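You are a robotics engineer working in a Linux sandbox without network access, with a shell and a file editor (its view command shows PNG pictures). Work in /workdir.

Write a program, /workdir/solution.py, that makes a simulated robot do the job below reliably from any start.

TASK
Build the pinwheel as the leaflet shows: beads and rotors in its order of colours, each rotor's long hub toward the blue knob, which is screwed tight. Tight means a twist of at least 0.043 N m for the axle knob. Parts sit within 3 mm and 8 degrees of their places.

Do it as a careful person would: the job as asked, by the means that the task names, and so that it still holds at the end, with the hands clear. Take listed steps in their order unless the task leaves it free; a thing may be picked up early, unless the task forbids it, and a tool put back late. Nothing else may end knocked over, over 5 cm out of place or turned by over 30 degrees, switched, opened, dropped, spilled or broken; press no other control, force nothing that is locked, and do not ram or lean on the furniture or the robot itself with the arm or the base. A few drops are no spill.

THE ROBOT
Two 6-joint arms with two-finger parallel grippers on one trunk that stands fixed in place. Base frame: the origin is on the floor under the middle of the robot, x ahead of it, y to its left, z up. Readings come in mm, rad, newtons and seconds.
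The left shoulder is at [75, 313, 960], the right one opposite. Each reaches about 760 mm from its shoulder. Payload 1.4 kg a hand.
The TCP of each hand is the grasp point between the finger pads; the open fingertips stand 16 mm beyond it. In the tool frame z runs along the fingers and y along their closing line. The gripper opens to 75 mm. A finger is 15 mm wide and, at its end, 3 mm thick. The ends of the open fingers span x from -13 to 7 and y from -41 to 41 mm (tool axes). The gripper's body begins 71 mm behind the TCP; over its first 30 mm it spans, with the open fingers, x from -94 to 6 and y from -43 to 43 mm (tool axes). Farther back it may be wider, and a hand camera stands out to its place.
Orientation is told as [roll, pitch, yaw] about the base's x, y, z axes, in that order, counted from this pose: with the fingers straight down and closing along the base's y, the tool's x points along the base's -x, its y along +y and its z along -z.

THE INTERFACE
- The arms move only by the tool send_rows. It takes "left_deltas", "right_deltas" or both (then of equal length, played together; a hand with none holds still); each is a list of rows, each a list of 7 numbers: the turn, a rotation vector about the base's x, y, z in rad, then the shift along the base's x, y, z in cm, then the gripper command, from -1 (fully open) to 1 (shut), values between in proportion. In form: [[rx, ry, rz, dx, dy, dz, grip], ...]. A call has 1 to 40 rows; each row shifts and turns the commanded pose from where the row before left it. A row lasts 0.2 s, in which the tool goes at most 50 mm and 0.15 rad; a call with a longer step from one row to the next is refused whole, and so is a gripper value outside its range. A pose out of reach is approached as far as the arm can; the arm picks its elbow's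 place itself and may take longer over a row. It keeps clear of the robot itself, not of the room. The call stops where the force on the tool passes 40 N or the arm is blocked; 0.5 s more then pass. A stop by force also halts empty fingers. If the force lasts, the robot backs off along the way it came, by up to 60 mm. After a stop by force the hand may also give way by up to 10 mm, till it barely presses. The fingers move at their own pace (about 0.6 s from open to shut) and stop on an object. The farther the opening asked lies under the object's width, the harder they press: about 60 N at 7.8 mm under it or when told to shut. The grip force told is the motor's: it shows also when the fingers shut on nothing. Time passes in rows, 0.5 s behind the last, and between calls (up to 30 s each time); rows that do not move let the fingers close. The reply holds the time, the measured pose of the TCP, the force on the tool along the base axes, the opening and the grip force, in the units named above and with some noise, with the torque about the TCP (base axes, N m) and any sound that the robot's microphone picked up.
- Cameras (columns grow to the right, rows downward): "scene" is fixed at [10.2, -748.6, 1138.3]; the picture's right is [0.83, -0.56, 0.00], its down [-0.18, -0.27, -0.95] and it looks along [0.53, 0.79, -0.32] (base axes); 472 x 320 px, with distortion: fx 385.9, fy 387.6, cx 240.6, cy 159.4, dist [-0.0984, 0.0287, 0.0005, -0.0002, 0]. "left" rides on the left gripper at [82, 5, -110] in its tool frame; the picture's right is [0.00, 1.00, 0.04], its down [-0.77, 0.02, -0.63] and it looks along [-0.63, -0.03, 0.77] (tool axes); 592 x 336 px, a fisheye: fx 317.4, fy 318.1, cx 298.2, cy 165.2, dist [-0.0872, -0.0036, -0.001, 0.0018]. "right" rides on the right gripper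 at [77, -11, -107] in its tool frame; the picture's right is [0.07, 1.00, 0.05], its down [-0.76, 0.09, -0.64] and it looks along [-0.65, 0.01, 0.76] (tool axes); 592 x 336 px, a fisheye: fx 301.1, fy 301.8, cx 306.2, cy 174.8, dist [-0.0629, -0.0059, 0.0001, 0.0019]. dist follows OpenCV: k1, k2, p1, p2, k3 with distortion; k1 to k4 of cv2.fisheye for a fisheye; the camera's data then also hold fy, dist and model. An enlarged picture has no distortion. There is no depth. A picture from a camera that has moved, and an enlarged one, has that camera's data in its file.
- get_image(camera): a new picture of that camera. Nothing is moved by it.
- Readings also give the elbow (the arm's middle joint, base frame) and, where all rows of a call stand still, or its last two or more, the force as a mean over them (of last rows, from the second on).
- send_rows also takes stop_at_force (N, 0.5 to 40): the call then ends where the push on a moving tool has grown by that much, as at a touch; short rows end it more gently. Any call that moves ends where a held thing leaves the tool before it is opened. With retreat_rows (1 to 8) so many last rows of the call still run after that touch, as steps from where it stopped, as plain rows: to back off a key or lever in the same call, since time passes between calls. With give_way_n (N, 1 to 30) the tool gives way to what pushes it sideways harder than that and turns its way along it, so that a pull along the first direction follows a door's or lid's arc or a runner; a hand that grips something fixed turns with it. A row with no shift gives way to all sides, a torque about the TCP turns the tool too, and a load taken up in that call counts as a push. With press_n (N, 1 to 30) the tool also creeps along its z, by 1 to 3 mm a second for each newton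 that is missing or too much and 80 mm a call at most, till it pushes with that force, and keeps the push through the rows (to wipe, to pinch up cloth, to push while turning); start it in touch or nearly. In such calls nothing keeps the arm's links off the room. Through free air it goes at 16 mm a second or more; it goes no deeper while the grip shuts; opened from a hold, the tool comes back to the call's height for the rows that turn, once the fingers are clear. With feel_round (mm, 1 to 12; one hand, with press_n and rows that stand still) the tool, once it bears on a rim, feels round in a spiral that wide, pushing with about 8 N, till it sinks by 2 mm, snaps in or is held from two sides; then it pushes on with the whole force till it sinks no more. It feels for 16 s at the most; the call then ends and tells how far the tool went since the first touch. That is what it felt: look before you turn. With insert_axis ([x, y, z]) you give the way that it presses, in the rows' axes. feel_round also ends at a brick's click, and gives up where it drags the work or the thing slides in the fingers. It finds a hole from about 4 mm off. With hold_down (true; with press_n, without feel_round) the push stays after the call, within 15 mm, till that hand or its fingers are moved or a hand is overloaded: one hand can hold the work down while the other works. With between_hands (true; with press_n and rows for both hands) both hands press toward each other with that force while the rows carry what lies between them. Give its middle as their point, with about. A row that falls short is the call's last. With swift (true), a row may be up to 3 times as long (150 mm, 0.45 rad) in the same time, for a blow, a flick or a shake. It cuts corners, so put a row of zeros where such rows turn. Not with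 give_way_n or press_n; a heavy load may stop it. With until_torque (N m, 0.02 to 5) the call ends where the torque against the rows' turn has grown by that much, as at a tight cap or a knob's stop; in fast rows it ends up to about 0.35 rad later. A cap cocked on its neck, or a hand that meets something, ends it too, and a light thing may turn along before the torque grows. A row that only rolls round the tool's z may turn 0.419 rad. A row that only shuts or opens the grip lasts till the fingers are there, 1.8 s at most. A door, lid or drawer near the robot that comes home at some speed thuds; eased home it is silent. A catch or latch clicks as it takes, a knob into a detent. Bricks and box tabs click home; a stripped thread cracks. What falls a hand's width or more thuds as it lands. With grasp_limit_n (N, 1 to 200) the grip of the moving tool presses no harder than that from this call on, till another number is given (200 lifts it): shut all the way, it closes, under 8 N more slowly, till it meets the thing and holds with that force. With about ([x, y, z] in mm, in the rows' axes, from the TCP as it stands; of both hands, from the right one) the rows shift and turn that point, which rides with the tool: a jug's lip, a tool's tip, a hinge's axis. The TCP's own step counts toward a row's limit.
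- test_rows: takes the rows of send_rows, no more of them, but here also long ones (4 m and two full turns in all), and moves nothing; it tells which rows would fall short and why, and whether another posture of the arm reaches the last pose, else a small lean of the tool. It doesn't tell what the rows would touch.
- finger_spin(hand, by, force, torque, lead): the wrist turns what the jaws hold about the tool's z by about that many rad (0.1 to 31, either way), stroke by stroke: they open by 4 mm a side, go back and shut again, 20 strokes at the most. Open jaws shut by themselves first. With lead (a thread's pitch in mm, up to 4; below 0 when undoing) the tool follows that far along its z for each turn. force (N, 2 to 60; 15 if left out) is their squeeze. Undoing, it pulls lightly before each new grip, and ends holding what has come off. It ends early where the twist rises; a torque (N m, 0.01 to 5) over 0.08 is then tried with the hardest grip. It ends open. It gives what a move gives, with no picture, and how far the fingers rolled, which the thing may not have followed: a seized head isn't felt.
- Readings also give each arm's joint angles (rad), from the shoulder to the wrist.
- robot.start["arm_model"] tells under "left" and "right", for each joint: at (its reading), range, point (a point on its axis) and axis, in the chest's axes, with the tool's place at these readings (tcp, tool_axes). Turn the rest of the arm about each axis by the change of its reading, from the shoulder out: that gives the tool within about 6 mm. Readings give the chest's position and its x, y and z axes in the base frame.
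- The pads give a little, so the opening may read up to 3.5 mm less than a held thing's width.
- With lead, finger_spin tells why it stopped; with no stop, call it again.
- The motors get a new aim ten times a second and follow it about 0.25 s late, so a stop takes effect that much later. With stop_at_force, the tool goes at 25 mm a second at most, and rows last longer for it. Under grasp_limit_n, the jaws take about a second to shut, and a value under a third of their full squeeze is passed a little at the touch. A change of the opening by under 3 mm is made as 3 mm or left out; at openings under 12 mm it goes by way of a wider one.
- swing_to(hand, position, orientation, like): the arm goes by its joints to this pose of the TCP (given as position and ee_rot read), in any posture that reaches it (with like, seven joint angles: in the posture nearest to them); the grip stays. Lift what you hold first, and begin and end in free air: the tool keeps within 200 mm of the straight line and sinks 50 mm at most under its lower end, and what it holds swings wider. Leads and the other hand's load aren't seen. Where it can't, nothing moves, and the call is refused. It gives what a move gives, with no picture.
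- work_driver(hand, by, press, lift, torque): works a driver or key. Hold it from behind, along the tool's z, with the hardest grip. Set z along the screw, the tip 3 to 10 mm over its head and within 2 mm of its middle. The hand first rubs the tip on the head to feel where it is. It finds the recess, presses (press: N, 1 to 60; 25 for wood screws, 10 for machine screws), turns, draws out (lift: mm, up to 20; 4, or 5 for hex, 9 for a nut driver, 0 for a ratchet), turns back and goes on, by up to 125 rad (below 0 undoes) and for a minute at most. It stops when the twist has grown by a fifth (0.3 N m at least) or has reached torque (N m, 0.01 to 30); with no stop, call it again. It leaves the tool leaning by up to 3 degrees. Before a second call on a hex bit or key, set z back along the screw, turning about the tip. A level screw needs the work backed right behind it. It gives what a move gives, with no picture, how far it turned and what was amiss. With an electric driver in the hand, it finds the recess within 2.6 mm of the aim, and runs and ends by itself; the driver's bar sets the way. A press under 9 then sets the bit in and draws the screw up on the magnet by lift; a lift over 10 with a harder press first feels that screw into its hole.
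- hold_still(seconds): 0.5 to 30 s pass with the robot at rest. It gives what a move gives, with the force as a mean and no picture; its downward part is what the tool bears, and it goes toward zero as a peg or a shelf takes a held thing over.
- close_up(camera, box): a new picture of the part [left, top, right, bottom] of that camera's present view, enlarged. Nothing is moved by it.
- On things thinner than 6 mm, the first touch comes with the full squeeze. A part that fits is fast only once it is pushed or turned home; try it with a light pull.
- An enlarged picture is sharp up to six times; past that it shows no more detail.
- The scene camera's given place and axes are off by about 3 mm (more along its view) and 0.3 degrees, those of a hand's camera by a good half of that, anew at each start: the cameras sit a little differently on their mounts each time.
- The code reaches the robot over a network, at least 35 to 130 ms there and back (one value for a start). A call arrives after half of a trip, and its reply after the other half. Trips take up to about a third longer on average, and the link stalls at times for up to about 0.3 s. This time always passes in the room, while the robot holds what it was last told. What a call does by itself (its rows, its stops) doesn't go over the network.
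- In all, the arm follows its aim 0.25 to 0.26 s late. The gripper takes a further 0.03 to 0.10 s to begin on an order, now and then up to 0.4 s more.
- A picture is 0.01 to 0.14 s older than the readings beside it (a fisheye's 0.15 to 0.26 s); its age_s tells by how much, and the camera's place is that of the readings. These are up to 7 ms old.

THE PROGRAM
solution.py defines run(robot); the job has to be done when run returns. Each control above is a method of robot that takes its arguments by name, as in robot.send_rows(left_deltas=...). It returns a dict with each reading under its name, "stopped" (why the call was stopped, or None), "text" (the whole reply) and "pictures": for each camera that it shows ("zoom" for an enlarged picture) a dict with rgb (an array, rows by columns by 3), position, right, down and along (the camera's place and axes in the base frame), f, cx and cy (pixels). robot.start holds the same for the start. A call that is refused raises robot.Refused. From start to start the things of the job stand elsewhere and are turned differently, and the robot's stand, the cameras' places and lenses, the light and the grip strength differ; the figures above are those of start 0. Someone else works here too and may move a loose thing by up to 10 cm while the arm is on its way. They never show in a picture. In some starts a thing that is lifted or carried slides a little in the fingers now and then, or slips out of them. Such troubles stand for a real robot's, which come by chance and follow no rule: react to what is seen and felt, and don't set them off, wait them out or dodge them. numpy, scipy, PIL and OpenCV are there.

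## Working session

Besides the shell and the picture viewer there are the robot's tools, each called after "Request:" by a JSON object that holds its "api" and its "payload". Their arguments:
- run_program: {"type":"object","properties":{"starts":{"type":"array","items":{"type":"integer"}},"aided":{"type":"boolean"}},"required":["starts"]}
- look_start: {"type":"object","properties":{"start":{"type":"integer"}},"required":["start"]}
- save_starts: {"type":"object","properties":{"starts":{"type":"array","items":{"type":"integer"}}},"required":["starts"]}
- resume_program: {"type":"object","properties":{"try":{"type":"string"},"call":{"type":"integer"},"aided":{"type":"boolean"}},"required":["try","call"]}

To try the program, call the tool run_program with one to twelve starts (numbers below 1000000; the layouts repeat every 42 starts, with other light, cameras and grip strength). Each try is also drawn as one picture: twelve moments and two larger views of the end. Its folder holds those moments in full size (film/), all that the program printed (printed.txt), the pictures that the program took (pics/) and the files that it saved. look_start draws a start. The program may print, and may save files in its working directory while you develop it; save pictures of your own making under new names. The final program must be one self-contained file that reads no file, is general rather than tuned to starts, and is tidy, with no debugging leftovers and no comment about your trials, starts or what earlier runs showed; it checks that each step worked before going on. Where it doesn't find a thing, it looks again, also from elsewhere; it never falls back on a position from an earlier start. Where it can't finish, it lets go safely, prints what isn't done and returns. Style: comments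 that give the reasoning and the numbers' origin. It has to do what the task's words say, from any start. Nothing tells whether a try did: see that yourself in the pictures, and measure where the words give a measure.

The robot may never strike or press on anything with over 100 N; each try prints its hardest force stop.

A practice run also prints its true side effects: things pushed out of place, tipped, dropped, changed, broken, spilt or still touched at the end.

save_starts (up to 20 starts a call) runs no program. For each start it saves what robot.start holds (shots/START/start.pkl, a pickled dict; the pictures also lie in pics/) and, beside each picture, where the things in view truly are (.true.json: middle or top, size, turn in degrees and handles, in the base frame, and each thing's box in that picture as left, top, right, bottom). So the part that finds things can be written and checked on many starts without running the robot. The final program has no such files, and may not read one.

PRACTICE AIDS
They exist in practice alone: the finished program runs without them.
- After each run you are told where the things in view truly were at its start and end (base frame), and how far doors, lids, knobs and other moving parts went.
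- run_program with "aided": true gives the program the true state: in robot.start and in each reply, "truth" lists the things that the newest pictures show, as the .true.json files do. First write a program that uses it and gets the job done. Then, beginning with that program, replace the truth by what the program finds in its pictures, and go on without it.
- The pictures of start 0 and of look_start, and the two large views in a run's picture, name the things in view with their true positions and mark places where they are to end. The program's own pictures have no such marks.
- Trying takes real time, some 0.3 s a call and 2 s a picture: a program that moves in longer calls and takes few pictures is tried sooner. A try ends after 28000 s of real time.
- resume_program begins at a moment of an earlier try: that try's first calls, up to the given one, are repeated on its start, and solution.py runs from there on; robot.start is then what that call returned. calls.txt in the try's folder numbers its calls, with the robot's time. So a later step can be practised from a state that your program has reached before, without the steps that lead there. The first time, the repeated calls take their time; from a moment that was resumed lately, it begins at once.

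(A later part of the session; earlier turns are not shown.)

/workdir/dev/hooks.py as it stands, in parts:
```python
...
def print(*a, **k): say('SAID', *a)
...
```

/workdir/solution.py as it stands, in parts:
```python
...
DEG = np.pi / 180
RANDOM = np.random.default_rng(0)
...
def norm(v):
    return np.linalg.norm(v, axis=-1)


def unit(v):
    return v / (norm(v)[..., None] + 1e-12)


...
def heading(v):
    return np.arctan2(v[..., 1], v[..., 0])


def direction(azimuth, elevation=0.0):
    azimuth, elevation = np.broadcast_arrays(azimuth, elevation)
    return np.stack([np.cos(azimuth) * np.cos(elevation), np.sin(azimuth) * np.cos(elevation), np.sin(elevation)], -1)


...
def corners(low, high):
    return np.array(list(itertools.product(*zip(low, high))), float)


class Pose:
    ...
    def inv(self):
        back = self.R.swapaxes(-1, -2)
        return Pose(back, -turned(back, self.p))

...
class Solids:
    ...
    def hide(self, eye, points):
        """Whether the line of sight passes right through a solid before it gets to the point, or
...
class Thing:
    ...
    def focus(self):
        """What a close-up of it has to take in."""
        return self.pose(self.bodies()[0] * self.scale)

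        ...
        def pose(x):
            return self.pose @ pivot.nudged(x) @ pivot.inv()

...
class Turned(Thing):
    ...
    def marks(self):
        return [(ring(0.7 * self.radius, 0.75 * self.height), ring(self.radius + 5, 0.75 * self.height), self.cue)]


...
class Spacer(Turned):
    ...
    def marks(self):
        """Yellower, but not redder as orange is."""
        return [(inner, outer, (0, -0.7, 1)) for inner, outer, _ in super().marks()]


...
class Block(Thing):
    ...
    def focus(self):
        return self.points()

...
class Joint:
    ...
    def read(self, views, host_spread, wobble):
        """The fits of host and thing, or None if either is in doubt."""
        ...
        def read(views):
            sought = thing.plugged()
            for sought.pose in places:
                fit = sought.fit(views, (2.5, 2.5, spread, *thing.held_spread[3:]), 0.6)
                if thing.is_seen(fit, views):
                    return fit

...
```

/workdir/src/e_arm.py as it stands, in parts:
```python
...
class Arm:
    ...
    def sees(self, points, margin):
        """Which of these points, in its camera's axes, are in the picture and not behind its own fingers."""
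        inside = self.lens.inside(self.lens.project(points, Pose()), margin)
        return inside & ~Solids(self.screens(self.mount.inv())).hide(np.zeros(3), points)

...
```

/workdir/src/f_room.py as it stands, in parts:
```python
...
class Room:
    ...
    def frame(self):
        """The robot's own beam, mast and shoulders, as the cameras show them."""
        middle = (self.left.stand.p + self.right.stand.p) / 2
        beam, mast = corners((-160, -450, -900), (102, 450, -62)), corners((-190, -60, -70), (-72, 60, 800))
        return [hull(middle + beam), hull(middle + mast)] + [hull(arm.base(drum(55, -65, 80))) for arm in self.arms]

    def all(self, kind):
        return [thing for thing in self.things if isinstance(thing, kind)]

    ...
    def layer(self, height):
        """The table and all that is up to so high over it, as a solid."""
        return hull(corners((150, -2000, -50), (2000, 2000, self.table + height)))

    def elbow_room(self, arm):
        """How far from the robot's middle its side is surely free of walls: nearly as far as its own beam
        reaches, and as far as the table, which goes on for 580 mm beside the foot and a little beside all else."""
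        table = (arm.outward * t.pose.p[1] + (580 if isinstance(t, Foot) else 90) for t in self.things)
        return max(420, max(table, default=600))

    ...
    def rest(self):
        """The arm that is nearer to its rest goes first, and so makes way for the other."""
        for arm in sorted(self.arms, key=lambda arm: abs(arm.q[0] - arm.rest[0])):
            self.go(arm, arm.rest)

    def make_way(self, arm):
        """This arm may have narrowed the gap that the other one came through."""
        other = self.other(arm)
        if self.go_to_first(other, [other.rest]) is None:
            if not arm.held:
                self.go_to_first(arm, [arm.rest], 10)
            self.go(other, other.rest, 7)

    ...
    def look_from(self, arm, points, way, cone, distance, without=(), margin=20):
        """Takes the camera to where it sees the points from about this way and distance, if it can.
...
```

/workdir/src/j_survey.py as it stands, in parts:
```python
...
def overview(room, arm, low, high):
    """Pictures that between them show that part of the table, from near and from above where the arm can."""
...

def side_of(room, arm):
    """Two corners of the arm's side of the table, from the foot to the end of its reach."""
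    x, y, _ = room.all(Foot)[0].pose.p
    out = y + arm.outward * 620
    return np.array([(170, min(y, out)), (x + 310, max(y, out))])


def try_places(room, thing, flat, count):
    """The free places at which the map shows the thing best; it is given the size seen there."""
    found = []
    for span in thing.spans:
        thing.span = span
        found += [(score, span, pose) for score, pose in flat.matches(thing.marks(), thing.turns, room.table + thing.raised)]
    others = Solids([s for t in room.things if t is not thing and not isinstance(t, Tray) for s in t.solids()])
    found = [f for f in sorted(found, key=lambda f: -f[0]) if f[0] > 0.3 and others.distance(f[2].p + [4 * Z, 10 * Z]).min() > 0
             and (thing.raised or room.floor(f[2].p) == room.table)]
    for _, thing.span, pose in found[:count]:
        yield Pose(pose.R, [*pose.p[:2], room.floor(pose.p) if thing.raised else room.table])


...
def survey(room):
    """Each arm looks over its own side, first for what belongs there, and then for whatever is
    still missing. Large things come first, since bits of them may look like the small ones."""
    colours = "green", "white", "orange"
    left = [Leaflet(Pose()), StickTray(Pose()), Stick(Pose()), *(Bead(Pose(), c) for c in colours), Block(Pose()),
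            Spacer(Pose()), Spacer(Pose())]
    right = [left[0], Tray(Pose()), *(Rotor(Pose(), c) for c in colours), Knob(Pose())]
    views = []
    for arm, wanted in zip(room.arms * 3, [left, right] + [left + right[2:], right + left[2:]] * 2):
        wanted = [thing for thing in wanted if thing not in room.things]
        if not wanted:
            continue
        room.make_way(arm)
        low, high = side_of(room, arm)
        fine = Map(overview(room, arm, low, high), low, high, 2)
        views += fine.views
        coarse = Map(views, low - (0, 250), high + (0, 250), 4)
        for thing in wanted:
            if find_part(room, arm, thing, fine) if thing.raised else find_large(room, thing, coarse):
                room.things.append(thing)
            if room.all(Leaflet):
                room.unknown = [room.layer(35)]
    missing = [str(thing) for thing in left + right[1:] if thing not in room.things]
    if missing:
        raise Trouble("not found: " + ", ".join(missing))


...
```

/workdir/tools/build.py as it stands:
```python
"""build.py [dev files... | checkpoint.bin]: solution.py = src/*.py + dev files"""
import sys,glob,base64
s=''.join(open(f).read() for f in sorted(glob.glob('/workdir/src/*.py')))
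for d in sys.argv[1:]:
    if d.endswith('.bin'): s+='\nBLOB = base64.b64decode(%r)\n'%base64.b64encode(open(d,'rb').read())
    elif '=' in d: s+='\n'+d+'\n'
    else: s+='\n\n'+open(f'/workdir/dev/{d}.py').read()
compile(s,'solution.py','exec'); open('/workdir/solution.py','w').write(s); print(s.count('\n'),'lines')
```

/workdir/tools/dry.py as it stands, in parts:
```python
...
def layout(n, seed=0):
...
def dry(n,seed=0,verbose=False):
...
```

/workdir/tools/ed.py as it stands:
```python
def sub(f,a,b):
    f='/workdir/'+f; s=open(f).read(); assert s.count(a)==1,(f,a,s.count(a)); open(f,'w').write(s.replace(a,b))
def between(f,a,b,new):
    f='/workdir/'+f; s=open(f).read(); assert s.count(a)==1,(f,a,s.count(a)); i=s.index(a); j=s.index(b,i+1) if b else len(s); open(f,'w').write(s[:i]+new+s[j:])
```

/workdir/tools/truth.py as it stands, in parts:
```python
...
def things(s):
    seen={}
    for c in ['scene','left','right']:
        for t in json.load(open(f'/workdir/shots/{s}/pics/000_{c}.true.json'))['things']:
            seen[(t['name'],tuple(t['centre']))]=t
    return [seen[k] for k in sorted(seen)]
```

```bash
cd /workdir && python - <<'E'
exec(open('tools/ed.py').read())
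f='src/j_survey.py'
between(f,'def side_of(','def try_places(','''def side_of(room, arm, wide=False):
    """Two corners of the arm's side of the table, from the foot to the end of its reach. It begins
    70 mm before the robot's beam; a wide one begins at the shoulders, as the table may go on beside the beam."""
    x, y, _ = room.all(Foot)[0].pose.p
    out = y + arm.outward * 620
    return np.array([(60 if wide else 170, min(y, out)), (x + 310, max(y, out))])


''')
sub(f,'''first for what belongs there, and then for whatever is
    still missing.''','''first for what belongs there, and then more widely for whatever
    is still missing.''')
sub(f,"    for arm, wanted in zip(room.arms * 3, [left, right] + [left + right[2:], right + left[2:]] * 2):\n        wanted = [thing for thing in wanted if thing not in room.things]\n",
"    for arm, sought in zip(room.arms * 3, [left, right] + [left + right[2:], right + left[2:]] * 2):\n        wanted = [thing for thing in sought if thing not in room.things]\n")
sub(f,"        low, high = side_of(room, arm)\n","        low, high = side_of(room, arm, wide=sought not in (left, right))\n")
sub('src/f_room.py',"corners((150, -2000, -50)","corners((0, -2000, -50)")
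E
python tools/build.py && diff keep/final_074.py solution.py; cat > /tmp/ov.py <<'E'
import sys; sys.argv=['x']
exec(open('/workdir/tools/dry.py').read())
for seed in range(4):
    RANDOM.bit_generator.state=np.random.default_rng(seed).bit_generator.state
    room=layout(38); room.unknown=[room.layer(35)]
    for a in room.arms: a.rest[0]=a.outward * np.clip((room.elbow_room(a) - 420) / 330, 0, 0.3); a.read=a.aim=a.rest.copy()
    w=min(room.all(Rotor),key=lambda r:r.pose.p[0]); room.things.remove(w)
    for arm in room.arms:
        room.make_way(arm); V=overview(room,arm,*side_of(room,arm,True))
    pts=w.pose(np.vstack(w.marks()[0][:2])); K=[]
    for v in V:
        s=unit(pts-v.pose.p); K.append(arm.sees(v.pose.inv()(pts),2)&(s@v.pose.z>0.55)&(s[:,2]<-0.4))
        print('  cam',v.pose.p.round(),'known %.2f'%K[-1].mean(),'steep %.2f'%-s[:,2].mean(),'behind beam %.2f'%Solids(room.frame()).hide(v.pose.p,pts).mean())
    back=heading(arm.stand.p-w.pose.p); out=[]
    for side in (-1,1):
        ok=room.look_from(arm,w.focus(),direction(back+side,62*DEG),0.25,190,room.all(Tray)+[w]); out.append((ok,((arm.pose@arm.mount).p-w.pose.p).round()))
    print(seed,w.pose.p.round(),'covered %.2f'%np.any(K,0).mean(),out,flush=True)
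E
timeout 100 python /tmp/ov.py; sed -n '/    def picture/,/^    def [a-oq-z]/p' src/e_arm.py; sed -n '/    def screens/,/    def sees/p' src/e_arm.py
```

```text
2426 lines
1219c1219
<         return hull(corners((150, -2000, -50), (2000, 2000, self.table + height)))
---
>         return hull(corners((0, -2000, -50), (2000, 2000, self.table + height)))
2160,2161c2160,2162
< def side_of(room, arm):
<     """Two corners of the arm's side of the table, from the foot to the end of its reach."""
---
> def side_of(room, arm, wide=False):
>     """Two corners of the arm's side of the table, from the foot to the end of its reach. It begins
>     70 mm before the robot's beam; a wide one begins at the shoulders, as the table may go on beside the beam."""
2164c2165
<     return np.array([(170, min(y, out)), (x + 310, max(y, out))])
---
>     return np.array([(60 if wide else 170, min(y, out)), (x + 310, max(y, out))])
2229,2230c2230,2231
<     """Each arm looks over its own side, first for what belongs there, and then for whatever is
<     still missing. Large things come first, since bits of them may look like the small ones."""
---
>     """Each arm looks over its own side, first for what belongs there, and then more widely for whatever
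>     is still missing. Large things come first, since bits of them may look like the small ones."""
2236,2237c2237,2238
<     for arm, wanted in zip(room.arms * 3, [left, right] + [left + right[2:], right + left[2:]] * 2):
<         wanted = [thing for thing in wanted if thing not in room.things]
---
>     for arm, sought in zip(room.arms * 3, [left, right] + [left + right[2:], right + left[2:]] * 2):
>         wanted = [thing for thing in sought if thing not in room.things]
2241c2242
<         low, high = side_of(room, arm)
---
>         low, high = side_of(room, arm, wide=sought not in (left, right))
  cam [ 193. -545. 1071.] known 0.19 steep 0.98 behind beam 0.00
  cam [ 375. -460. 1093.] known 1.00 steep 0.83 behind beam 0.00
  cam [ 379. -345. 1129.] known 0.22 steep 0.80 behind beam 0.00
  cam [ 276. -429. 1125.] known 0.83 steep 0.92 behind beam 0.00
  cam [ 351. -163. 1083.] known 0.53 steep 0.63 behind beam 0.19
  cam [ 546. -297. 1109.] known 0.72 steep 0.63 behind beam 0.00
  cam [ 128. -664. 1074.] known 0.83 steep 0.91 behind beam 0.00
0 [ 154. -525.  739.] covered 1.00 [(True, array([ 46.,  60., 198.])), (True, array([-90.,  15., 180.]))]
  cam [ 289. -415. 1044.] known 0.00 steep 0.86 behind beam 0.00
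  cam [ 336. -541. 1028.] known 0.00 steep 0.83 behind beam 0.00
  cam [ 182. -655. 1048.] known 0.53 steep 0.91 behind beam 0.00
  cam [  37. -590. 1078.] known 1.00 steep 0.92 behind beam 0.00
  cam [ 292. -486. 1113.] known 0.36 steep 0.93 behind beam 0.00
  cam [ 504. -279. 1143.] known 0.97 steep 0.68 behind beam 0.00
  cam [ 302. -156. 1104.] known 0.81 steep 0.67 behind beam 0.31
1 [ 154. -525.  739.] covered 1.00 [(True, array([ 52.,  73., 181.])), (True, array([-80.,   6., 185.]))]
  cam [ 206. -483. 1136.] known 0.33 steep 0.98 behind beam 0.00
  cam [ 206. -523. 1040.] known 1.00 steep 0.97 behind beam 0.00
  cam [ 329. -532. 1026.] known 0.00 steep 0.84 behind beam 0.00
  cam [ 364. -266. 1018.] known 0.00 steep 0.63 behind beam 0.06
  cam [ 157. -702. 1075.] known 0.28 steep 0.88 behind beam 0.00
  cam [ 136. -467. 1008.] known 0.89 steep 0.96 behind beam 0.00
  cam [ 334. -527. 1089.] known 0.53 steep 0.88 behind beam 0.00
2 [ 154. -525.  739.] covered 1.00 [(True, array([ 50.,  73., 181.])), (True, array([-95.,  18., 182.]))]
  cam [ 243. -416. 1036.] known 0.81 steep 0.89 behind beam 0.00
  cam [ 400. -382. 1053.] known 0.00 steep 0.73 behind beam 0.00
  cam [ 297. -320. 1076.] known 1.00 steep 0.79 behind beam 0.08
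  cam [ 397. -474. 1021.] known 1.00 steep 0.74 behind beam 0.00
  cam [ 455. -461. 1125.] known 0.00 steep 0.77 behind beam 0.00
  cam [  46. -631. 1060.] known 0.89 steep 0.90 behind beam 0.00
  cam [  85. -680. 1013.] known 0.75 steep 0.84 behind beam 0.00
3 [ 154. -525.  739.] covered 1.00 [(True, array([ 62.,  73., 201.])), (True, array([-82.,  16., 186.]))]
    def picture(self, around=None, margin=6):
        """The whole view, or a close-up that takes in the given points."""
        time.sleep(0.4)     # pictures are up to 0.26 s old, and must show the arm at rest
        if around is None:
            view = View(self.robot.get_image(camera=self.side)["pictures"][self.side])
        else:
            u = self.lens.project(around, self.pose @ self.mount)
            # Close-ups are square, and six times is as sharp as they get.
            half = np.clip(np.ptp(u, axis=0).max() / 2 + margin, self.lens.size[0] / 12, self.lens.size[1] / 2)
            middle = np.clip((u.min(0) + u.max(0)) / 2, half, self.lens.size - half)
            box = np.rint(np.r_[middle - half, middle + half]).astype(int).tolist()
            view = View(self.robot.close_up(camera=self.side, box=box)["pictures"]["zoom"])
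        view.arm, view.slack = self, self.slack
        view.read = joints_for(self.stand.inv() @ view.told @ self.told_mount.inv())
        self.place(view)
        return view

    def place(self, view):
        tool = self.tool(self.true(view.read, view.slack))
        view.pose, view.screens = tool @ self.mount, self.screens(tool)
    def screens(self, tool):
        """The fingers and the hand, as solids that block a view."""
        finger = FINGER + Y * self.width / 2
        bodies = finger, finger * [1, -1, 1], corners((-94, -45, -85), (6, 45, -66)), drum(30, -190, -85) - 44 * X
        return [hull(tool(body)) for body in bodies]

    def bulk(self):
        """What blocks the other camera's view: the hand, and this camera on its bracket."""
        camera, root = self.mount(corners((-13, -13, -24), (13, 13, 2))), corners((0, -5, -123), (5, 5, -113))
        return self.screens(self.pose) + [hull(self.pose(np.vstack([camera, root])))]

    # ------------------------------------------------------------ moving

    def take(self, reply):
        tool = Pose(Rotation.from_euler("xyz", reply[self.side + "_ee_rot"]).as_matrix() @ rot(Y, np.pi),
                    reply[self.side + "_position"])
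        read = joints_for(self.stand.inv() @ tool)
        self.slack = np.clip(self.slack + (read - self.read) / 0.004, -1, 1)
        self.read, self.width = read, reply[self.side + "_gripper_width"]
        self.moment, self.posture = np.array(reply[self.side + "_moment"]), list(reply[self.side + "_joint angles"])
        Arm.thuds += "thud" in reply["text"]
        if self.held:
            self.held.pose = self.pose @ self.grasp

    def free_joints(self):
        """Rows don't move an arm that has been pushed past the end of a joint's range; a swing does."""
        self.aim = np.clip(self.aim, LOW + 0.01, HIGH - 0.01)
        tool = self.stand @ links(self.aim)[3]
        angles = Rotation.from_matrix(tool.R @ rot(Y, np.pi)).as_euler("xyz")
        self.take(self.robot.swing_to(hand=self.side, position=tool.p.tolist(), orientation=angles.tolist(), like=self.posture))

    def send(self, aims, **options):
        """One row for each set of aimed joints. Tells why the robot stopped, if it did."""
        if np.maximum(LOW - self.aim, self.aim - HIGH).max() > 0.01:
            self.free_joints()
        poses = links(np.vstack([self.aim, np.clip(aims, LOW, HIGH)]))[3]
        poses.p = poses.p.round(1)  # the robot rounds each shift so, and the errors would add up
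        steps = poses[:-1].step_to(poses[1:])
        rows = np.c_[steps[:, 3:], steps[:, :3] / 10, np.full(len(steps), np.clip(1 - self.opening / 37.5, -1, 1))]
        for i in range(0, len(rows), 40):
            reply = self.robot.send_rows(**{self.side + "_deltas": rows[i:i + 40].tolist()}, **options)
            self.take(reply)
            stopped = reply["stopped"] or (FELL_SHORT if "out of reach" in reply["text"] else None)
            # After either the robot mostly aims at where it is.
            self.aim = self.read if stopped else np.clip(aims[:i + 40][-1], LOW, HIGH)
            if self.held and self.width < self.held.width - 7:
                thing, self.held = self.held, None
                self.grip(thing.width + 14)     # while the fingers are closing, the robot stops every move
                raise Lost(f"the {thing} slipped out of the fingers")
            if stopped:
                return stopped

    def follow(self, path, pace=1.0, free=True, **options):
        """Along a path of joints, eased in and out, at that share of the top speed. Each motor is
        aimed ahead by its friction; free moves tell how well that worked."""
        path = np.vstack([self.q, path])
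        path = np.vstack([np.linspace(a, b, 12, endpoint=False) for a, b in zip(path, path[1:])] + [path[-1]])
        tool = links(path)[3]
        steps = tool[:-1].step_to(tool[1:])
        rows = np.max([norm(steps[:, :3]) / 36, norm(steps[:, 3:]) / 0.1, np.abs(np.diff(path, axis=0)).max(1) / 0.1], 0)
        time = np.r_[0, np.cumsum(rows + 1e-9)] / pace
        speed = np.r_[0.3, 0.7, np.ones(int(time[-1]) - 1), 0.7, 0.3] if time[-1] > 2 else np.ones(int(time[-1]) + 1)
        at = np.r_[0, np.cumsum(speed)] / speed.sum() * time[-1]
        path = np.transpose([np.interp(at, time, joint) for joint in path.T])
        wanted = path - self.offset - sag(path - self.offset)
        aims, way, slack = [], np.zeros(6), self.slack
        for before, after in zip(wanted, wanted[1:]):
            way = np.clip(way + (after - before) / 0.002, -1, 1)
            slack = np.clip(slack + (after - before) / (0.004 - PLAY), -1, 1)
            aims.append(after + PLAY * slack + LAG * way + self.bias)
        self.load = np.zeros(6)
        stopped = self.send(self.eased(aims), **options)
        if free and not stopped:
            self.bias += 0.3 * np.clip(wanted[-1] + PLAY * slack - self.read, -0.02, 0.02)
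            if norm(links(self.aim)[3].p - links(self.read)[3].p) > MOST_LAG:   # so the robot aims elsewhere
                self.aim, self.bias = self.read + LAG * way, np.zeros(6)
        return stopped

    def eased(self, aims):
        """After a hard push the aim lies far from the arm; this leads back to it in short rows."""
        n = int(np.abs(aims[0] - self.aim).sum() / 0.08)
        return np.vstack([np.linspace(self.aim, aims[0], n + 2)[1:-1], aims])

    def slide(self, tool, pace=0.3, free=True, **options):
        """In a straight line to this pose."""
        pose = self.pose
        return self.follow(self.joints(pose.stepped(np.outer(np.arange(1, 7) / 6, pose.step_to(tool)))), pace, free, **options)

    def nudge(self, point, to, pace=0.2, free=True, **options):
        """Takes a point of the tool's frame to a place by the three big joints alone: the wrist's
        joints stick and slip, so they are best left standing in fine work."""
        q = self.q
        for _ in range(3):
            q[:3] += np.linalg.solve(self.levers(q, point)[:3].T, to - self.tool(q)(point))
        return self.follow(q, pace, free, **options)

    def creep(self, point, shifts):
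        """Like nudge, but by a row for each shift from the present aim, so that the friction stays
        taken up as it is."""
        steps = np.linalg.solve(self.levers(self.q, point)[:3].T, shifts.T).T
        return self.send(self.aim + np.c_[steps, 0 * steps])

    def settle(self, tool, point=(0, 0, 0), within=1.0, turn=1.2 * DEG):
        for _ in range(6):
            if norm(self.pose.step_to(tool)[3:]) > turn:
                self.slide(tool)
                turn *= 1.3
            elif norm(self.pose(point) - tool(point)) > within:
                self.nudge(point, tool(point))
            else:
                break

    def lean(self, tool, point, force):
        """Aims each motor beyond this pose by what it takes to put that force on the point. Just
        aiming deeper would fold the soft wrist instead."""
        q = self.joints(tool)
        self.load = self.levers(q, point) @ force / 1000
        bend = self.load / STIFFNESS
        aim = q - (self.q - self.read) + bend + LAG * np.tanh(bend / LAG) + self.bias
        return self.send(np.linspace(self.aim, aim, int(np.abs(aim - self.aim).sum() / 0.04) + 3)[1:])

    def grip(self, opening, **options):
        self.opening = opening
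        self.send([self.aim], **options)

    # ------------------------------------------------------------ its camera

    def sees(self, points, margin):
```

Request:
{"api": "run_program", "payload": {"starts": [164,206,772779,99264,228924,383418]}}

```text
start 164: the program ran to its end; ended at 2109 s after 852 calls; force stops 0; side effects: none; picture: runs/075_start164/film.png
truly, at the start (base frame, mm): pinwheel foot middle [338.0, -216.0, 749.0], turned -106.0 degrees; square stick middle [353.0, -43.0, 749.0], turned 88.0 degrees; axle block middle [367.0, -1.0, 756.0], turned 82.0 degrees; pinwheel rotor middle [314.0, -434.0, 752.0], turned 6.0 degrees; large bead middle [437.0, 66.0, 753.0], turned 164.0 degrees; pinwheel rotor middle [154.0, -525.0, 752.0], turned 45.0 degrees; large bead middle [386.0, 208.0, 748.0], turned 51.0 degrees; pinwheel rotor middle [187.0, -378.0, 752.0], turned 80.0 degrees; large bead middle [231.0, 209.0, 748.0], turned 72.0 degrees; axle spacer middle [204.0, 15.0, 738.0], turned 117.0 degrees; axle spacer middle [334.0, 68.0, 743.0], turned 63.0 degrees; axle knob middle [220.0, -600.0, 746.0], turned 177.0 degrees; stick parts tray middle [364.0, 24.0, 744.0], turned -98.0 degrees; rotor tray middle [246.0, -478.0, 742.0], turned -104.0 degrees; pinwheel leaflet middle [640.0, -229.0, 866.0], turned -90.0 degrees
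truly, at the end (base frame, mm): pinwheel foot middle [338.0, -216.0, 749.0], turned -106.0 degrees; square stick middle [338.0, -215.0, 832.0], turned -16.0 degrees; axle block middle [352.0, -164.0, 917.0], turned 164.0 degrees; pinwheel rotor middle [347.0, -179.0, 921.0], turned -16.0 degrees; large bead middle [337.0, -214.0, 836.0], turned 76.0 degrees; pinwheel rotor middle [354.0, -155.0, 919.0], turned -16.0 degrees; large bead middle [338.0, -215.0, 808.0], turned 73.0 degrees; pinwheel rotor middle [362.0, -131.0, 918.0], turned -37.0 degrees; large bead middle [338.0, -215.0, 779.0], turned 19.0 degrees; axle spacer middle [343.0, -195.0, 921.0], turned -19.0 degrees; axle spacer middle [366.0, -115.0, 917.0], turned -22.0 degrees; axle knob middle [369.0, -104.0, 917.0], turned -8.0 degrees; rotor tray middle [246.0, -478.0, 742.0], turned -104.0 degrees; pinwheel leaflet middle [640.0, -229.0, 866.0], turned -90.0 degrees; stick parts tray middle [363.0, 25.0, 744.0], turned -98.0 degrees
The pinwheel is built and its knob is tight.

start 206: the program ran to its end; ended at 2121 s after 856 calls; force stops 0; side effects: none; picture: runs/075_start206/film.png
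truly, at the start (base frame, mm): pinwheel foot middle [338.0, -216.0, 749.0], turned -106.0 degrees; square stick middle [353.0, -43.0, 749.0], turned 88.0 degrees; axle block middle [367.0, -1.0, 756.0], turned 82.0 degrees; pinwheel rotor middle [314.0, -434.0, 752.0], turned 6.0 degrees; large bead middle [437.0, 66.0, 753.0], turned 164.0 degrees; pinwheel rotor middle [154.0, -525.0, 752.0], turned 45.0 degrees; large bead middle [386.0, 208.0, 748.0], turned 51.0 degrees; pinwheel rotor middle [187.0, -378.0, 752.0], turned 80.0 degrees; large bead middle [231.0, 209.0, 748.0], turned 72.0 degrees; axle spacer middle [204.0, 15.0, 738.0], turned 117.0 degrees; axle spacer middle [334.0, 68.0, 743.0], turned 63.0 degrees; axle knob middle [220.0, -600.0, 746.0], turned 177.0 degrees; stick parts tray middle [364.0, 24.0, 744.0], turned -98.0 degrees; rotor tray middle [246.0, -478.0, 742.0], turned -104.0 degrees; pinwheel leaflet middle [640.0, -229.0, 866.0], turned -90.0 degrees
truly, at the end (base frame, mm): pinwheel foot middle [337.0, -217.0, 749.0], turned -106.0 degrees; square stick middle [338.0, -215.0, 832.0], turned -16.0 degrees; axle block middle [352.0, -165.0, 917.0], turned 164.0 degrees; pinwheel rotor middle [347.0, -180.0, 921.0], turned 134.0 degrees; large bead middle [337.0, -215.0, 836.0], turned 76.0 degrees; pinwheel rotor middle [354.0, -156.0, 919.0], turned -12.0 degrees; large bead middle [337.0, -215.0, 808.0], turned 74.0 degrees; pinwheel rotor middle [361.0, -132.0, 918.0], turned -40.0 degrees; large bead middle [337.0, -216.0, 779.0], turned 25.0 degrees; axle spacer middle [366.0, -116.0, 917.0], turned -19.0 degrees; axle spacer middle [343.0, -196.0, 921.0], turned 6.0 degrees; axle knob middle [369.0, -105.0, 917.0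], turned 157.0 degrees; rotor tray middle [246.0, -478.0, 742.0], turned -104.0 degrees; pinwheel leaflet middle [640.0, -229.0, 866.0], turned -90.0 degrees; stick parts tray middle [364.0, 23.0, 744.0], turned -98.0 degrees
The pinwheel is built and its knob is tight.

start 772779: the program ran to its end; ended at 1774 s after 698 calls; force stops 0; side effects: none; picture: runs/075_start772779/film.png
truly, at the start (base frame, mm): pinwheel foot middle [543.0, 85.0, 754.0], turned -7.0 degrees; square stick middle [400.0, 224.0, 754.0], turned 101.0 degrees; axle block middle [391.0, 273.0, 759.0], turned -76.0 degrees; pinwheel rotor middle [533.0, -134.0, 756.0], turned -98.0 degrees; large bead middle [508.0, 440.0, 753.0], turned -173.0 degrees; pinwheel rotor middle [404.0, -253.0, 756.0], turned -154.0 degrees; large bead middle [329.0, 363.0, 758.0], turned -141.0 degrees; pinwheel rotor middle [386.0, -102.0, 756.0], turned 122.0 degrees; large bead middle [282.0, 470.0, 753.0], turned -160.0 degrees; axle spacer middle [271.0, 206.0, 748.0], turned -136.0 degrees; axle spacer middle [299.0, 246.0, 748.0], turned 180.0 degrees; axle knob middle [569.0, -310.0, 750.0], turned 140.0 degrees; stick parts tray middle [377.0, 298.0, 749.0], turned -76.0 degrees; rotor tray middle [495.0, -194.0, 745.0], turned -81.0 degrees
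truly, at the end (base frame, mm): pinwheel foot middle [540.0, 86.0, 754.0], turned -7.0 degrees; square stick middle [538.0, 86.0, 839.0], turned 83.0 degrees; axle block middle [485.0, 93.0, 927.0], turned -98.0 degrees; pinwheel rotor middle [501.0, 90.0, 930.0], turned -98.0 degrees; large bead middle [538.0, 84.0, 843.0], turned 172.0 degrees; pinwheel rotor middle [475.0, 94.0, 928.0], turned 85.0 degrees; large bead middle [539.0, 85.0, 814.0], turned 122.0 degrees; pinwheel rotor middle [450.0, 97.0, 927.0], turned -98.0 degrees; large bead middle [539.0, 85.0, 784.0], turned 82.0 degrees; axle spacer middle [433.0, 99.0, 926.0], turned 68.0 degrees; axle spacer middle [518.0, 88.0, 931.0], turned 80.0 degrees; axle knob middle [422.0, 101.0, 926.0], turned 122.0 degrees; stick parts tray middle [378.0, 297.0, 749.0], turned -76.0 degrees; rotor tray middle [495.0, -194.0, 745.0], turned -81.0 degrees
The pinwheel is built and its knob is tight.

start 99264: the program ran to its end; ended at 1768 s after 783 calls; force stops 0; side effects: none; picture: runs/075_start99264/film.png
truly, at the start (base frame, mm): pinwheel foot middle [512.0, 55.0, 753.0], turned 167.0 degrees; square stick middle [460.0, 211.0, 756.0], turned 100.0 degrees; axle block middle [473.0, 275.0, 758.0], turned -80.0 degrees; pinwheel rotor middle [577.0, -154.0, 755.0], turned -80.0 degrees; large bead middle [614.0, 418.0, 752.0], turned 161.0 degrees; pinwheel rotor middle [484.0, -306.0, 755.0], turned 112.0 degrees; large bead middle [387.0, 462.0, 752.0], turned 55.0 degrees; pinwheel rotor middle [441.0, -160.0, 755.0], turned -6.0 degrees; large bead middle [391.0, 391.0, 757.0], turned 41.0 degrees; axle spacer middle [325.0, 201.0, 742.0], turned -51.0 degrees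; axle spacer middle [392.0, 243.0, 747.0], turned -135.0 degrees; axle knob middle [659.0, -249.0, 750.0], turned 133.0 degrees; stick parts tray middle [462.0, 298.0, 748.0], turned -80.0 degrees; rotor tray middle [552.0, -215.0, 746.0], turned -80.0 degrees
truly, at the end (base frame, mm): pinwheel foot middle [512.0, 54.0, 753.0], turned 167.0 degrees; square stick middle [512.0, 53.0, 833.0], turned 167.0 degrees; axle block middle [501.0, 3.0, 916.0], turned -13.0 degrees; pinwheel rotor middle [505.0, 18.0, 919.0], turned -36.0 degrees; large bead middle [513.0, 53.0, 837.0], turned 168.0 degrees; pinwheel rotor middle [499.0, -5.0, 917.0], turned -9.0 degrees; large bead middle [512.0, 53.0, 810.0], turned -58.0 degrees; pinwheel rotor middle [493.0, -29.0, 916.0], turned 170.0 degrees; large bead middle [512.0, 54.0, 782.0], turned -71.0 degrees; axle spacer middle [490.0, -45.0, 915.0], turned 164.0 degrees; axle spacer middle [509.0, 34.0, 920.0], turned 171.0 degrees; axle knob middle [487.0, -55.0, 915.0], turned 164.0 degrees; stick parts tray middle [462.0, 298.0, 748.0], turned -80.0 degrees; rotor tray middle [552.0, -215.0, 746.0], turned -80.0 degrees
The pinwheel is built and its knob is tight.

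start 228924: the program ran to its end; ended at 1816 s after 750 calls; force stops 0; side effects: none; picture: runs/075_start228924/film.png
truly, at the start (base frame, mm): pinwheel foot middle [551.0, -156.0, 762.0], turned -1.0 degrees; square stick middle [497.0, -4.0, 766.0], turned -98.0 degrees; axle block middle [522.0, 69.0, 768.0], turned -85.0 degrees; pinwheel rotor middle [557.0, -364.0, 765.0], turned 138.0 degrees; large bead middle [627.0, 160.0, 767.0], turned -75.0 degrees; pinwheel rotor middle [420.0, -444.0, 765.0], turned -171.0 degrees; large bead middle [422.0, 276.0, 761.0], turned 24.0 degrees; pinwheel rotor middle [453.0, -304.0, 765.0], turned 155.0 degrees; large bead middle [496.0, 273.0, 761.0], turned 19.0 degrees; axle spacer middle [427.0, 96.0, 757.0], turned 19.0 degrees; axle spacer middle [372.0, 154.0, 751.0], turned 5.0 degrees; axle knob middle [544.0, -519.0, 759.0], turned -46.0 degrees; stick parts tray middle [509.0, 81.0, 758.0], turned -98.0 degrees; rotor tray middle [512.0, -414.0, 755.0], turned -105.0 degrees
truly, at the end (base frame, mm): pinwheel foot middle [551.0, -159.0, 762.0], turned -2.0 degrees; square stick middle [549.0, -160.0, 843.0], turned 178.0 degrees; axle block middle [497.0, -159.0, 928.0], turned -92.0 degrees; pinwheel rotor middle [513.0, -159.0, 931.0], turned -92.0 degrees; large bead middle [549.0, -160.0, 848.0], turned -41.0 degrees; pinwheel rotor middle [488.0, -158.0, 930.0], turned -94.0 degrees; large bead middle [550.0, -160.0, 820.0], turned -18.0 degrees; pinwheel rotor middle [464.0, -157.0, 928.0], turned -92.0 degrees; large bead middle [550.0, -159.0, 791.0], turned 45.0 degrees; axle spacer middle [447.0, -157.0, 927.0], turned -110.0 degrees; axle knob middle [437.0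, -156.0, 927.0], turned -92.0 degrees; rotor tray middle [512.0, -414.0, 755.0], turned -105.0 degrees; stick parts tray middle [510.0, 80.0, 758.0], turned -98.0 degrees
The pinwheel is built and its knob is tight.

start 383418: the program ran to its end; ended at 1930 s after 821 calls; force stops 0; side effects: none; picture: runs/075_start383418/film.png
truly, at the start (base frame, mm): pinwheel foot middle [577.0, -6.0, 760.0], turned -73.0 degrees; square stick middle [519.0, 154.0, 761.0], turned 106.0 degrees; axle block middle [531.0, 223.0, 763.0], turned -85.0 degrees; pinwheel rotor middle [562.0, -191.0, 763.0], turned 127.0 degrees; large bead middle [682.0, 378.0, 759.0], turned 26.0 degrees; pinwheel rotor middle [450.0, -319.0, 763.0], turned 27.0 degrees; large bead middle [543.0, 331.0, 764.0], turned 100.0 degrees; pinwheel rotor middle [414.0, -187.0, 763.0], turned 144.0 degrees; large bead middle [535.0, 425.0, 759.0], turned -146.0 degrees; axle spacer middle [489.0, 265.0, 754.0], turned 93.0 degrees; axle spacer middle [415.0, 263.0, 754.0], turned 145.0 degrees; axle knob middle [570.0, -360.0, 757.0], turned -179.0 degrees; rotor tray middle [518.0, -262.0, 752.0], turned -84.0 degrees
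truly, at the end (base frame, mm): pinwheel foot middle [577.0, -7.0, 760.0], turned -73.0 degrees; square stick middle [575.0, -8.0, 844.0], turned 107.0 degrees; axle block middle [524.0, -24.0, 932.0], turned -73.0 degrees; pinwheel rotor middle [540.0, -20.0, 935.0], turned -69.0 degrees; large bead middle [576.0, -8.0, 849.0], turned -30.0 degrees; pinwheel rotor middle [515.0, -27.0, 933.0], turned 105.0 degrees; large bead middle [576.0, -7.0, 820.0], turned 107.0 degrees; pinwheel rotor middle [491.0, -34.0, 932.0], turned -69.0 degrees; large bead middle [576.0, -7.0, 790.0], turned 158.0 degrees; axle spacer middle [475.0, -39.0, 931.0], turned -72.0 degrees; axle knob middle [464.0, -43.0, 931.0], turned -78.0 degrees; stick parts tray middle [523.0, 246.0, 754.0], turned -85.0 degrees; rotor tray middle [518.0, -262.0, 752.0], turned -84.0 degrees
The pinwheel is built and its knob is tight.
```

```bash
cd /workdir && cmp solution.py runs/075_start164/solution.py && echo same && cp solution.py keep/final_075.py; python tools/check.py /tmp/chk2.png 075_start{164,206,772779,99264,228924,383418}; grep -c -i "thud\|slip" runs/075_*/calls.txt runs/074_*/calls.txt runs/07[45]_*/printed.txt | grep -v ":0"; python - <<'E'
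import numpy as np
# foot, beads bottom-up, rotors from the block, last spacer, knob
D={164:[(338,-216,749),(338,-215,779),(338,-215,808),(337,-214,836),(347,-179,921),(354,-155,919),(362,-131,918),(366,-115,917),(369,-104,917)],
206:[(337,-217,749),(337,-216,779),(337,-215,808),(337,-215,836),(347,-180,921),(354,-156,919),(361,-132,918),(366,-116,917),(369,-105,917)],
772779:[(540,86,754),(539,85,784),(539,85,814),(538,84,843),(501,90,930),(475,94,928),(450,97,927),(433,99,926),(422,101,926)],
99264:[(512,54,753),(512,54,782),(512,53,810),(513,53,837),(505,18,919),(499,-5,917),(493,-29,916),(490,-45,915),(487,-55,915)],
228924:[(551,-159,762),(550,-159,791),(550,-160,820),(549,-160,848),(513,-159,931),(488,-158,930),(464,-157,928),(447,-157,927),(437,-156,927)],
383418:[(577,-7,760),(576,-7,790),(576,-7,820),(576,-8,849),(540,-20,935),(515,-27,933),(491,-34,932),(475,-39,931),(464,-43,931)],
343818:[(550,-158,747),(548,-159,777),(548,-159,806),(548,-159,835),(511,-165,919),(487,-167,918),(462,-169,917),(445,-171,916),(434,-172,916)],
284454:[(499,-290,762),(499,-290,791),(500,-289,819),(500,-289,847),(506,-254,929),(509,-229,928),(512,-205,927),(514,-189,926),(516,-178,926)],
295773:[(560,-10,756),(561,-11,787),(560,-11,817),(559,-12,847),(524,-26,934),(500,-35,933),(476,-45,931),(459,-51,930),(449,-55,930)],
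970326:[(577,-6,760),(577,-7,790),(577,-7,820),(576,-8,849),(541,-19,935),(517,-27,933),(492,-34,932),(475,-39,931),(465,-42,931)]}
for k,v in D.items():
    g=np.linalg.norm(np.diff(v,axis=0),axis=1).round(1); print(k,'stick',g[:3],'axle',g[4:])
E
```

```text
same
164 stick [30. 29. 28.] axle [25.1 25.3 16.5 11.4]
206 stick [30. 29. 28.] axle [25.1 25.  16.8 11.4]
772779 stick [30. 30. 29.] axle [26.4 25.2 17.1 11.2]
99264 stick [29. 28. 27.] axle [23.9 24.8 16.3 10.4]
228924 stick [29. 29. 28.] axle [25.  24.1 17.  10. ]
383418 stick [30. 30. 29.] axle [26.  25.  16.8 11.7]
343818 stick [30.1 29.  29. ] axle [24.1 25.1 17.1 11. ]
284454 stick [29. 28. 28.] axle [25.2 24.2 16.2 11.2]
295773 stick [31. 30. 30.] axle [25.7 26.1 18.1 10.8]
970326 stick [30. 30. 29.] axle [25.4 26.  17.7 10.4]
```

View /tmp/chk2.png

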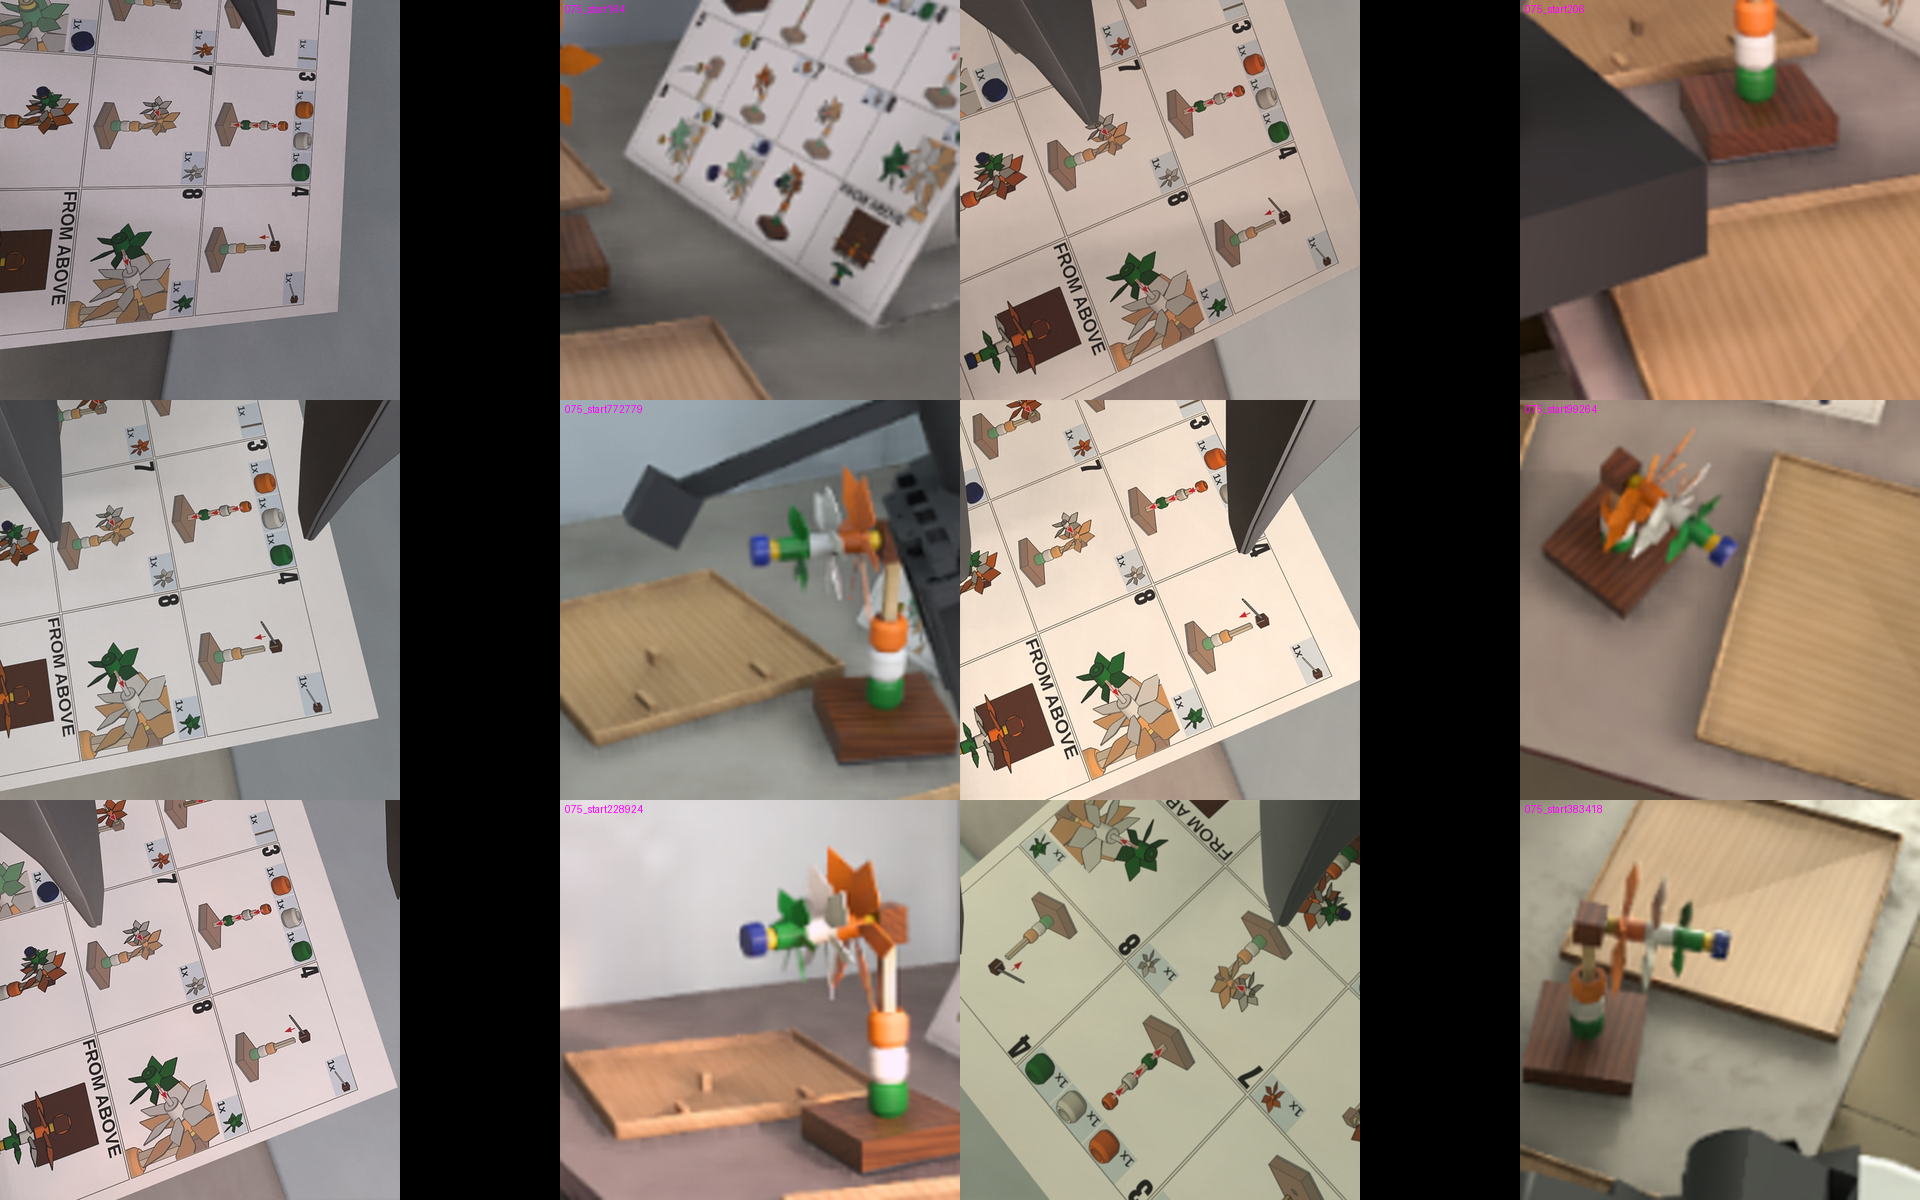

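```bash
cd /workdir && python - <<'E'
import glob,os
from PIL import Image,ImageDraw
M=Image.new('RGB',(1920,1600))
for r,s in enumerate((164,206)):
    d=f'runs/075_start{s}'
    Z=sorted(glob.glob(d+'/pics/*_zoom.png'),key=lambda f:int(os.path.basename(f).split('_')[0]))
    for c,f in enumerate([sorted(glob.glob(d+'/film/*.png'))[-1],Z[-1],Z[-3]]):
        i=Image.open(f).convert('RGB'); k=min(640/i.width,400/i.height); i=i.resize((int(i.width*k),int(i.height*k)),Image.LANCZOS)
        ImageDraw.Draw(i).text((3,3),str(s),fill=(255,0,255)); M.paste(i,(c*640,r*400))
for k,s in enumerate((343818,284454,295773,970326)):
    i=Image.open(f'runs/074_start{s}/film.png').convert('RGB').crop((960,400,1280,600)).resize((640,400),Image.LANCZOS)
    ImageDraw.Draw(i).text((60,3),str(s),fill=(255,0,255)); M.paste(i,(k%2*640,800+k//2*400))
M.save('/tmp/chk3.png')
E
```

```text
(no output)
```

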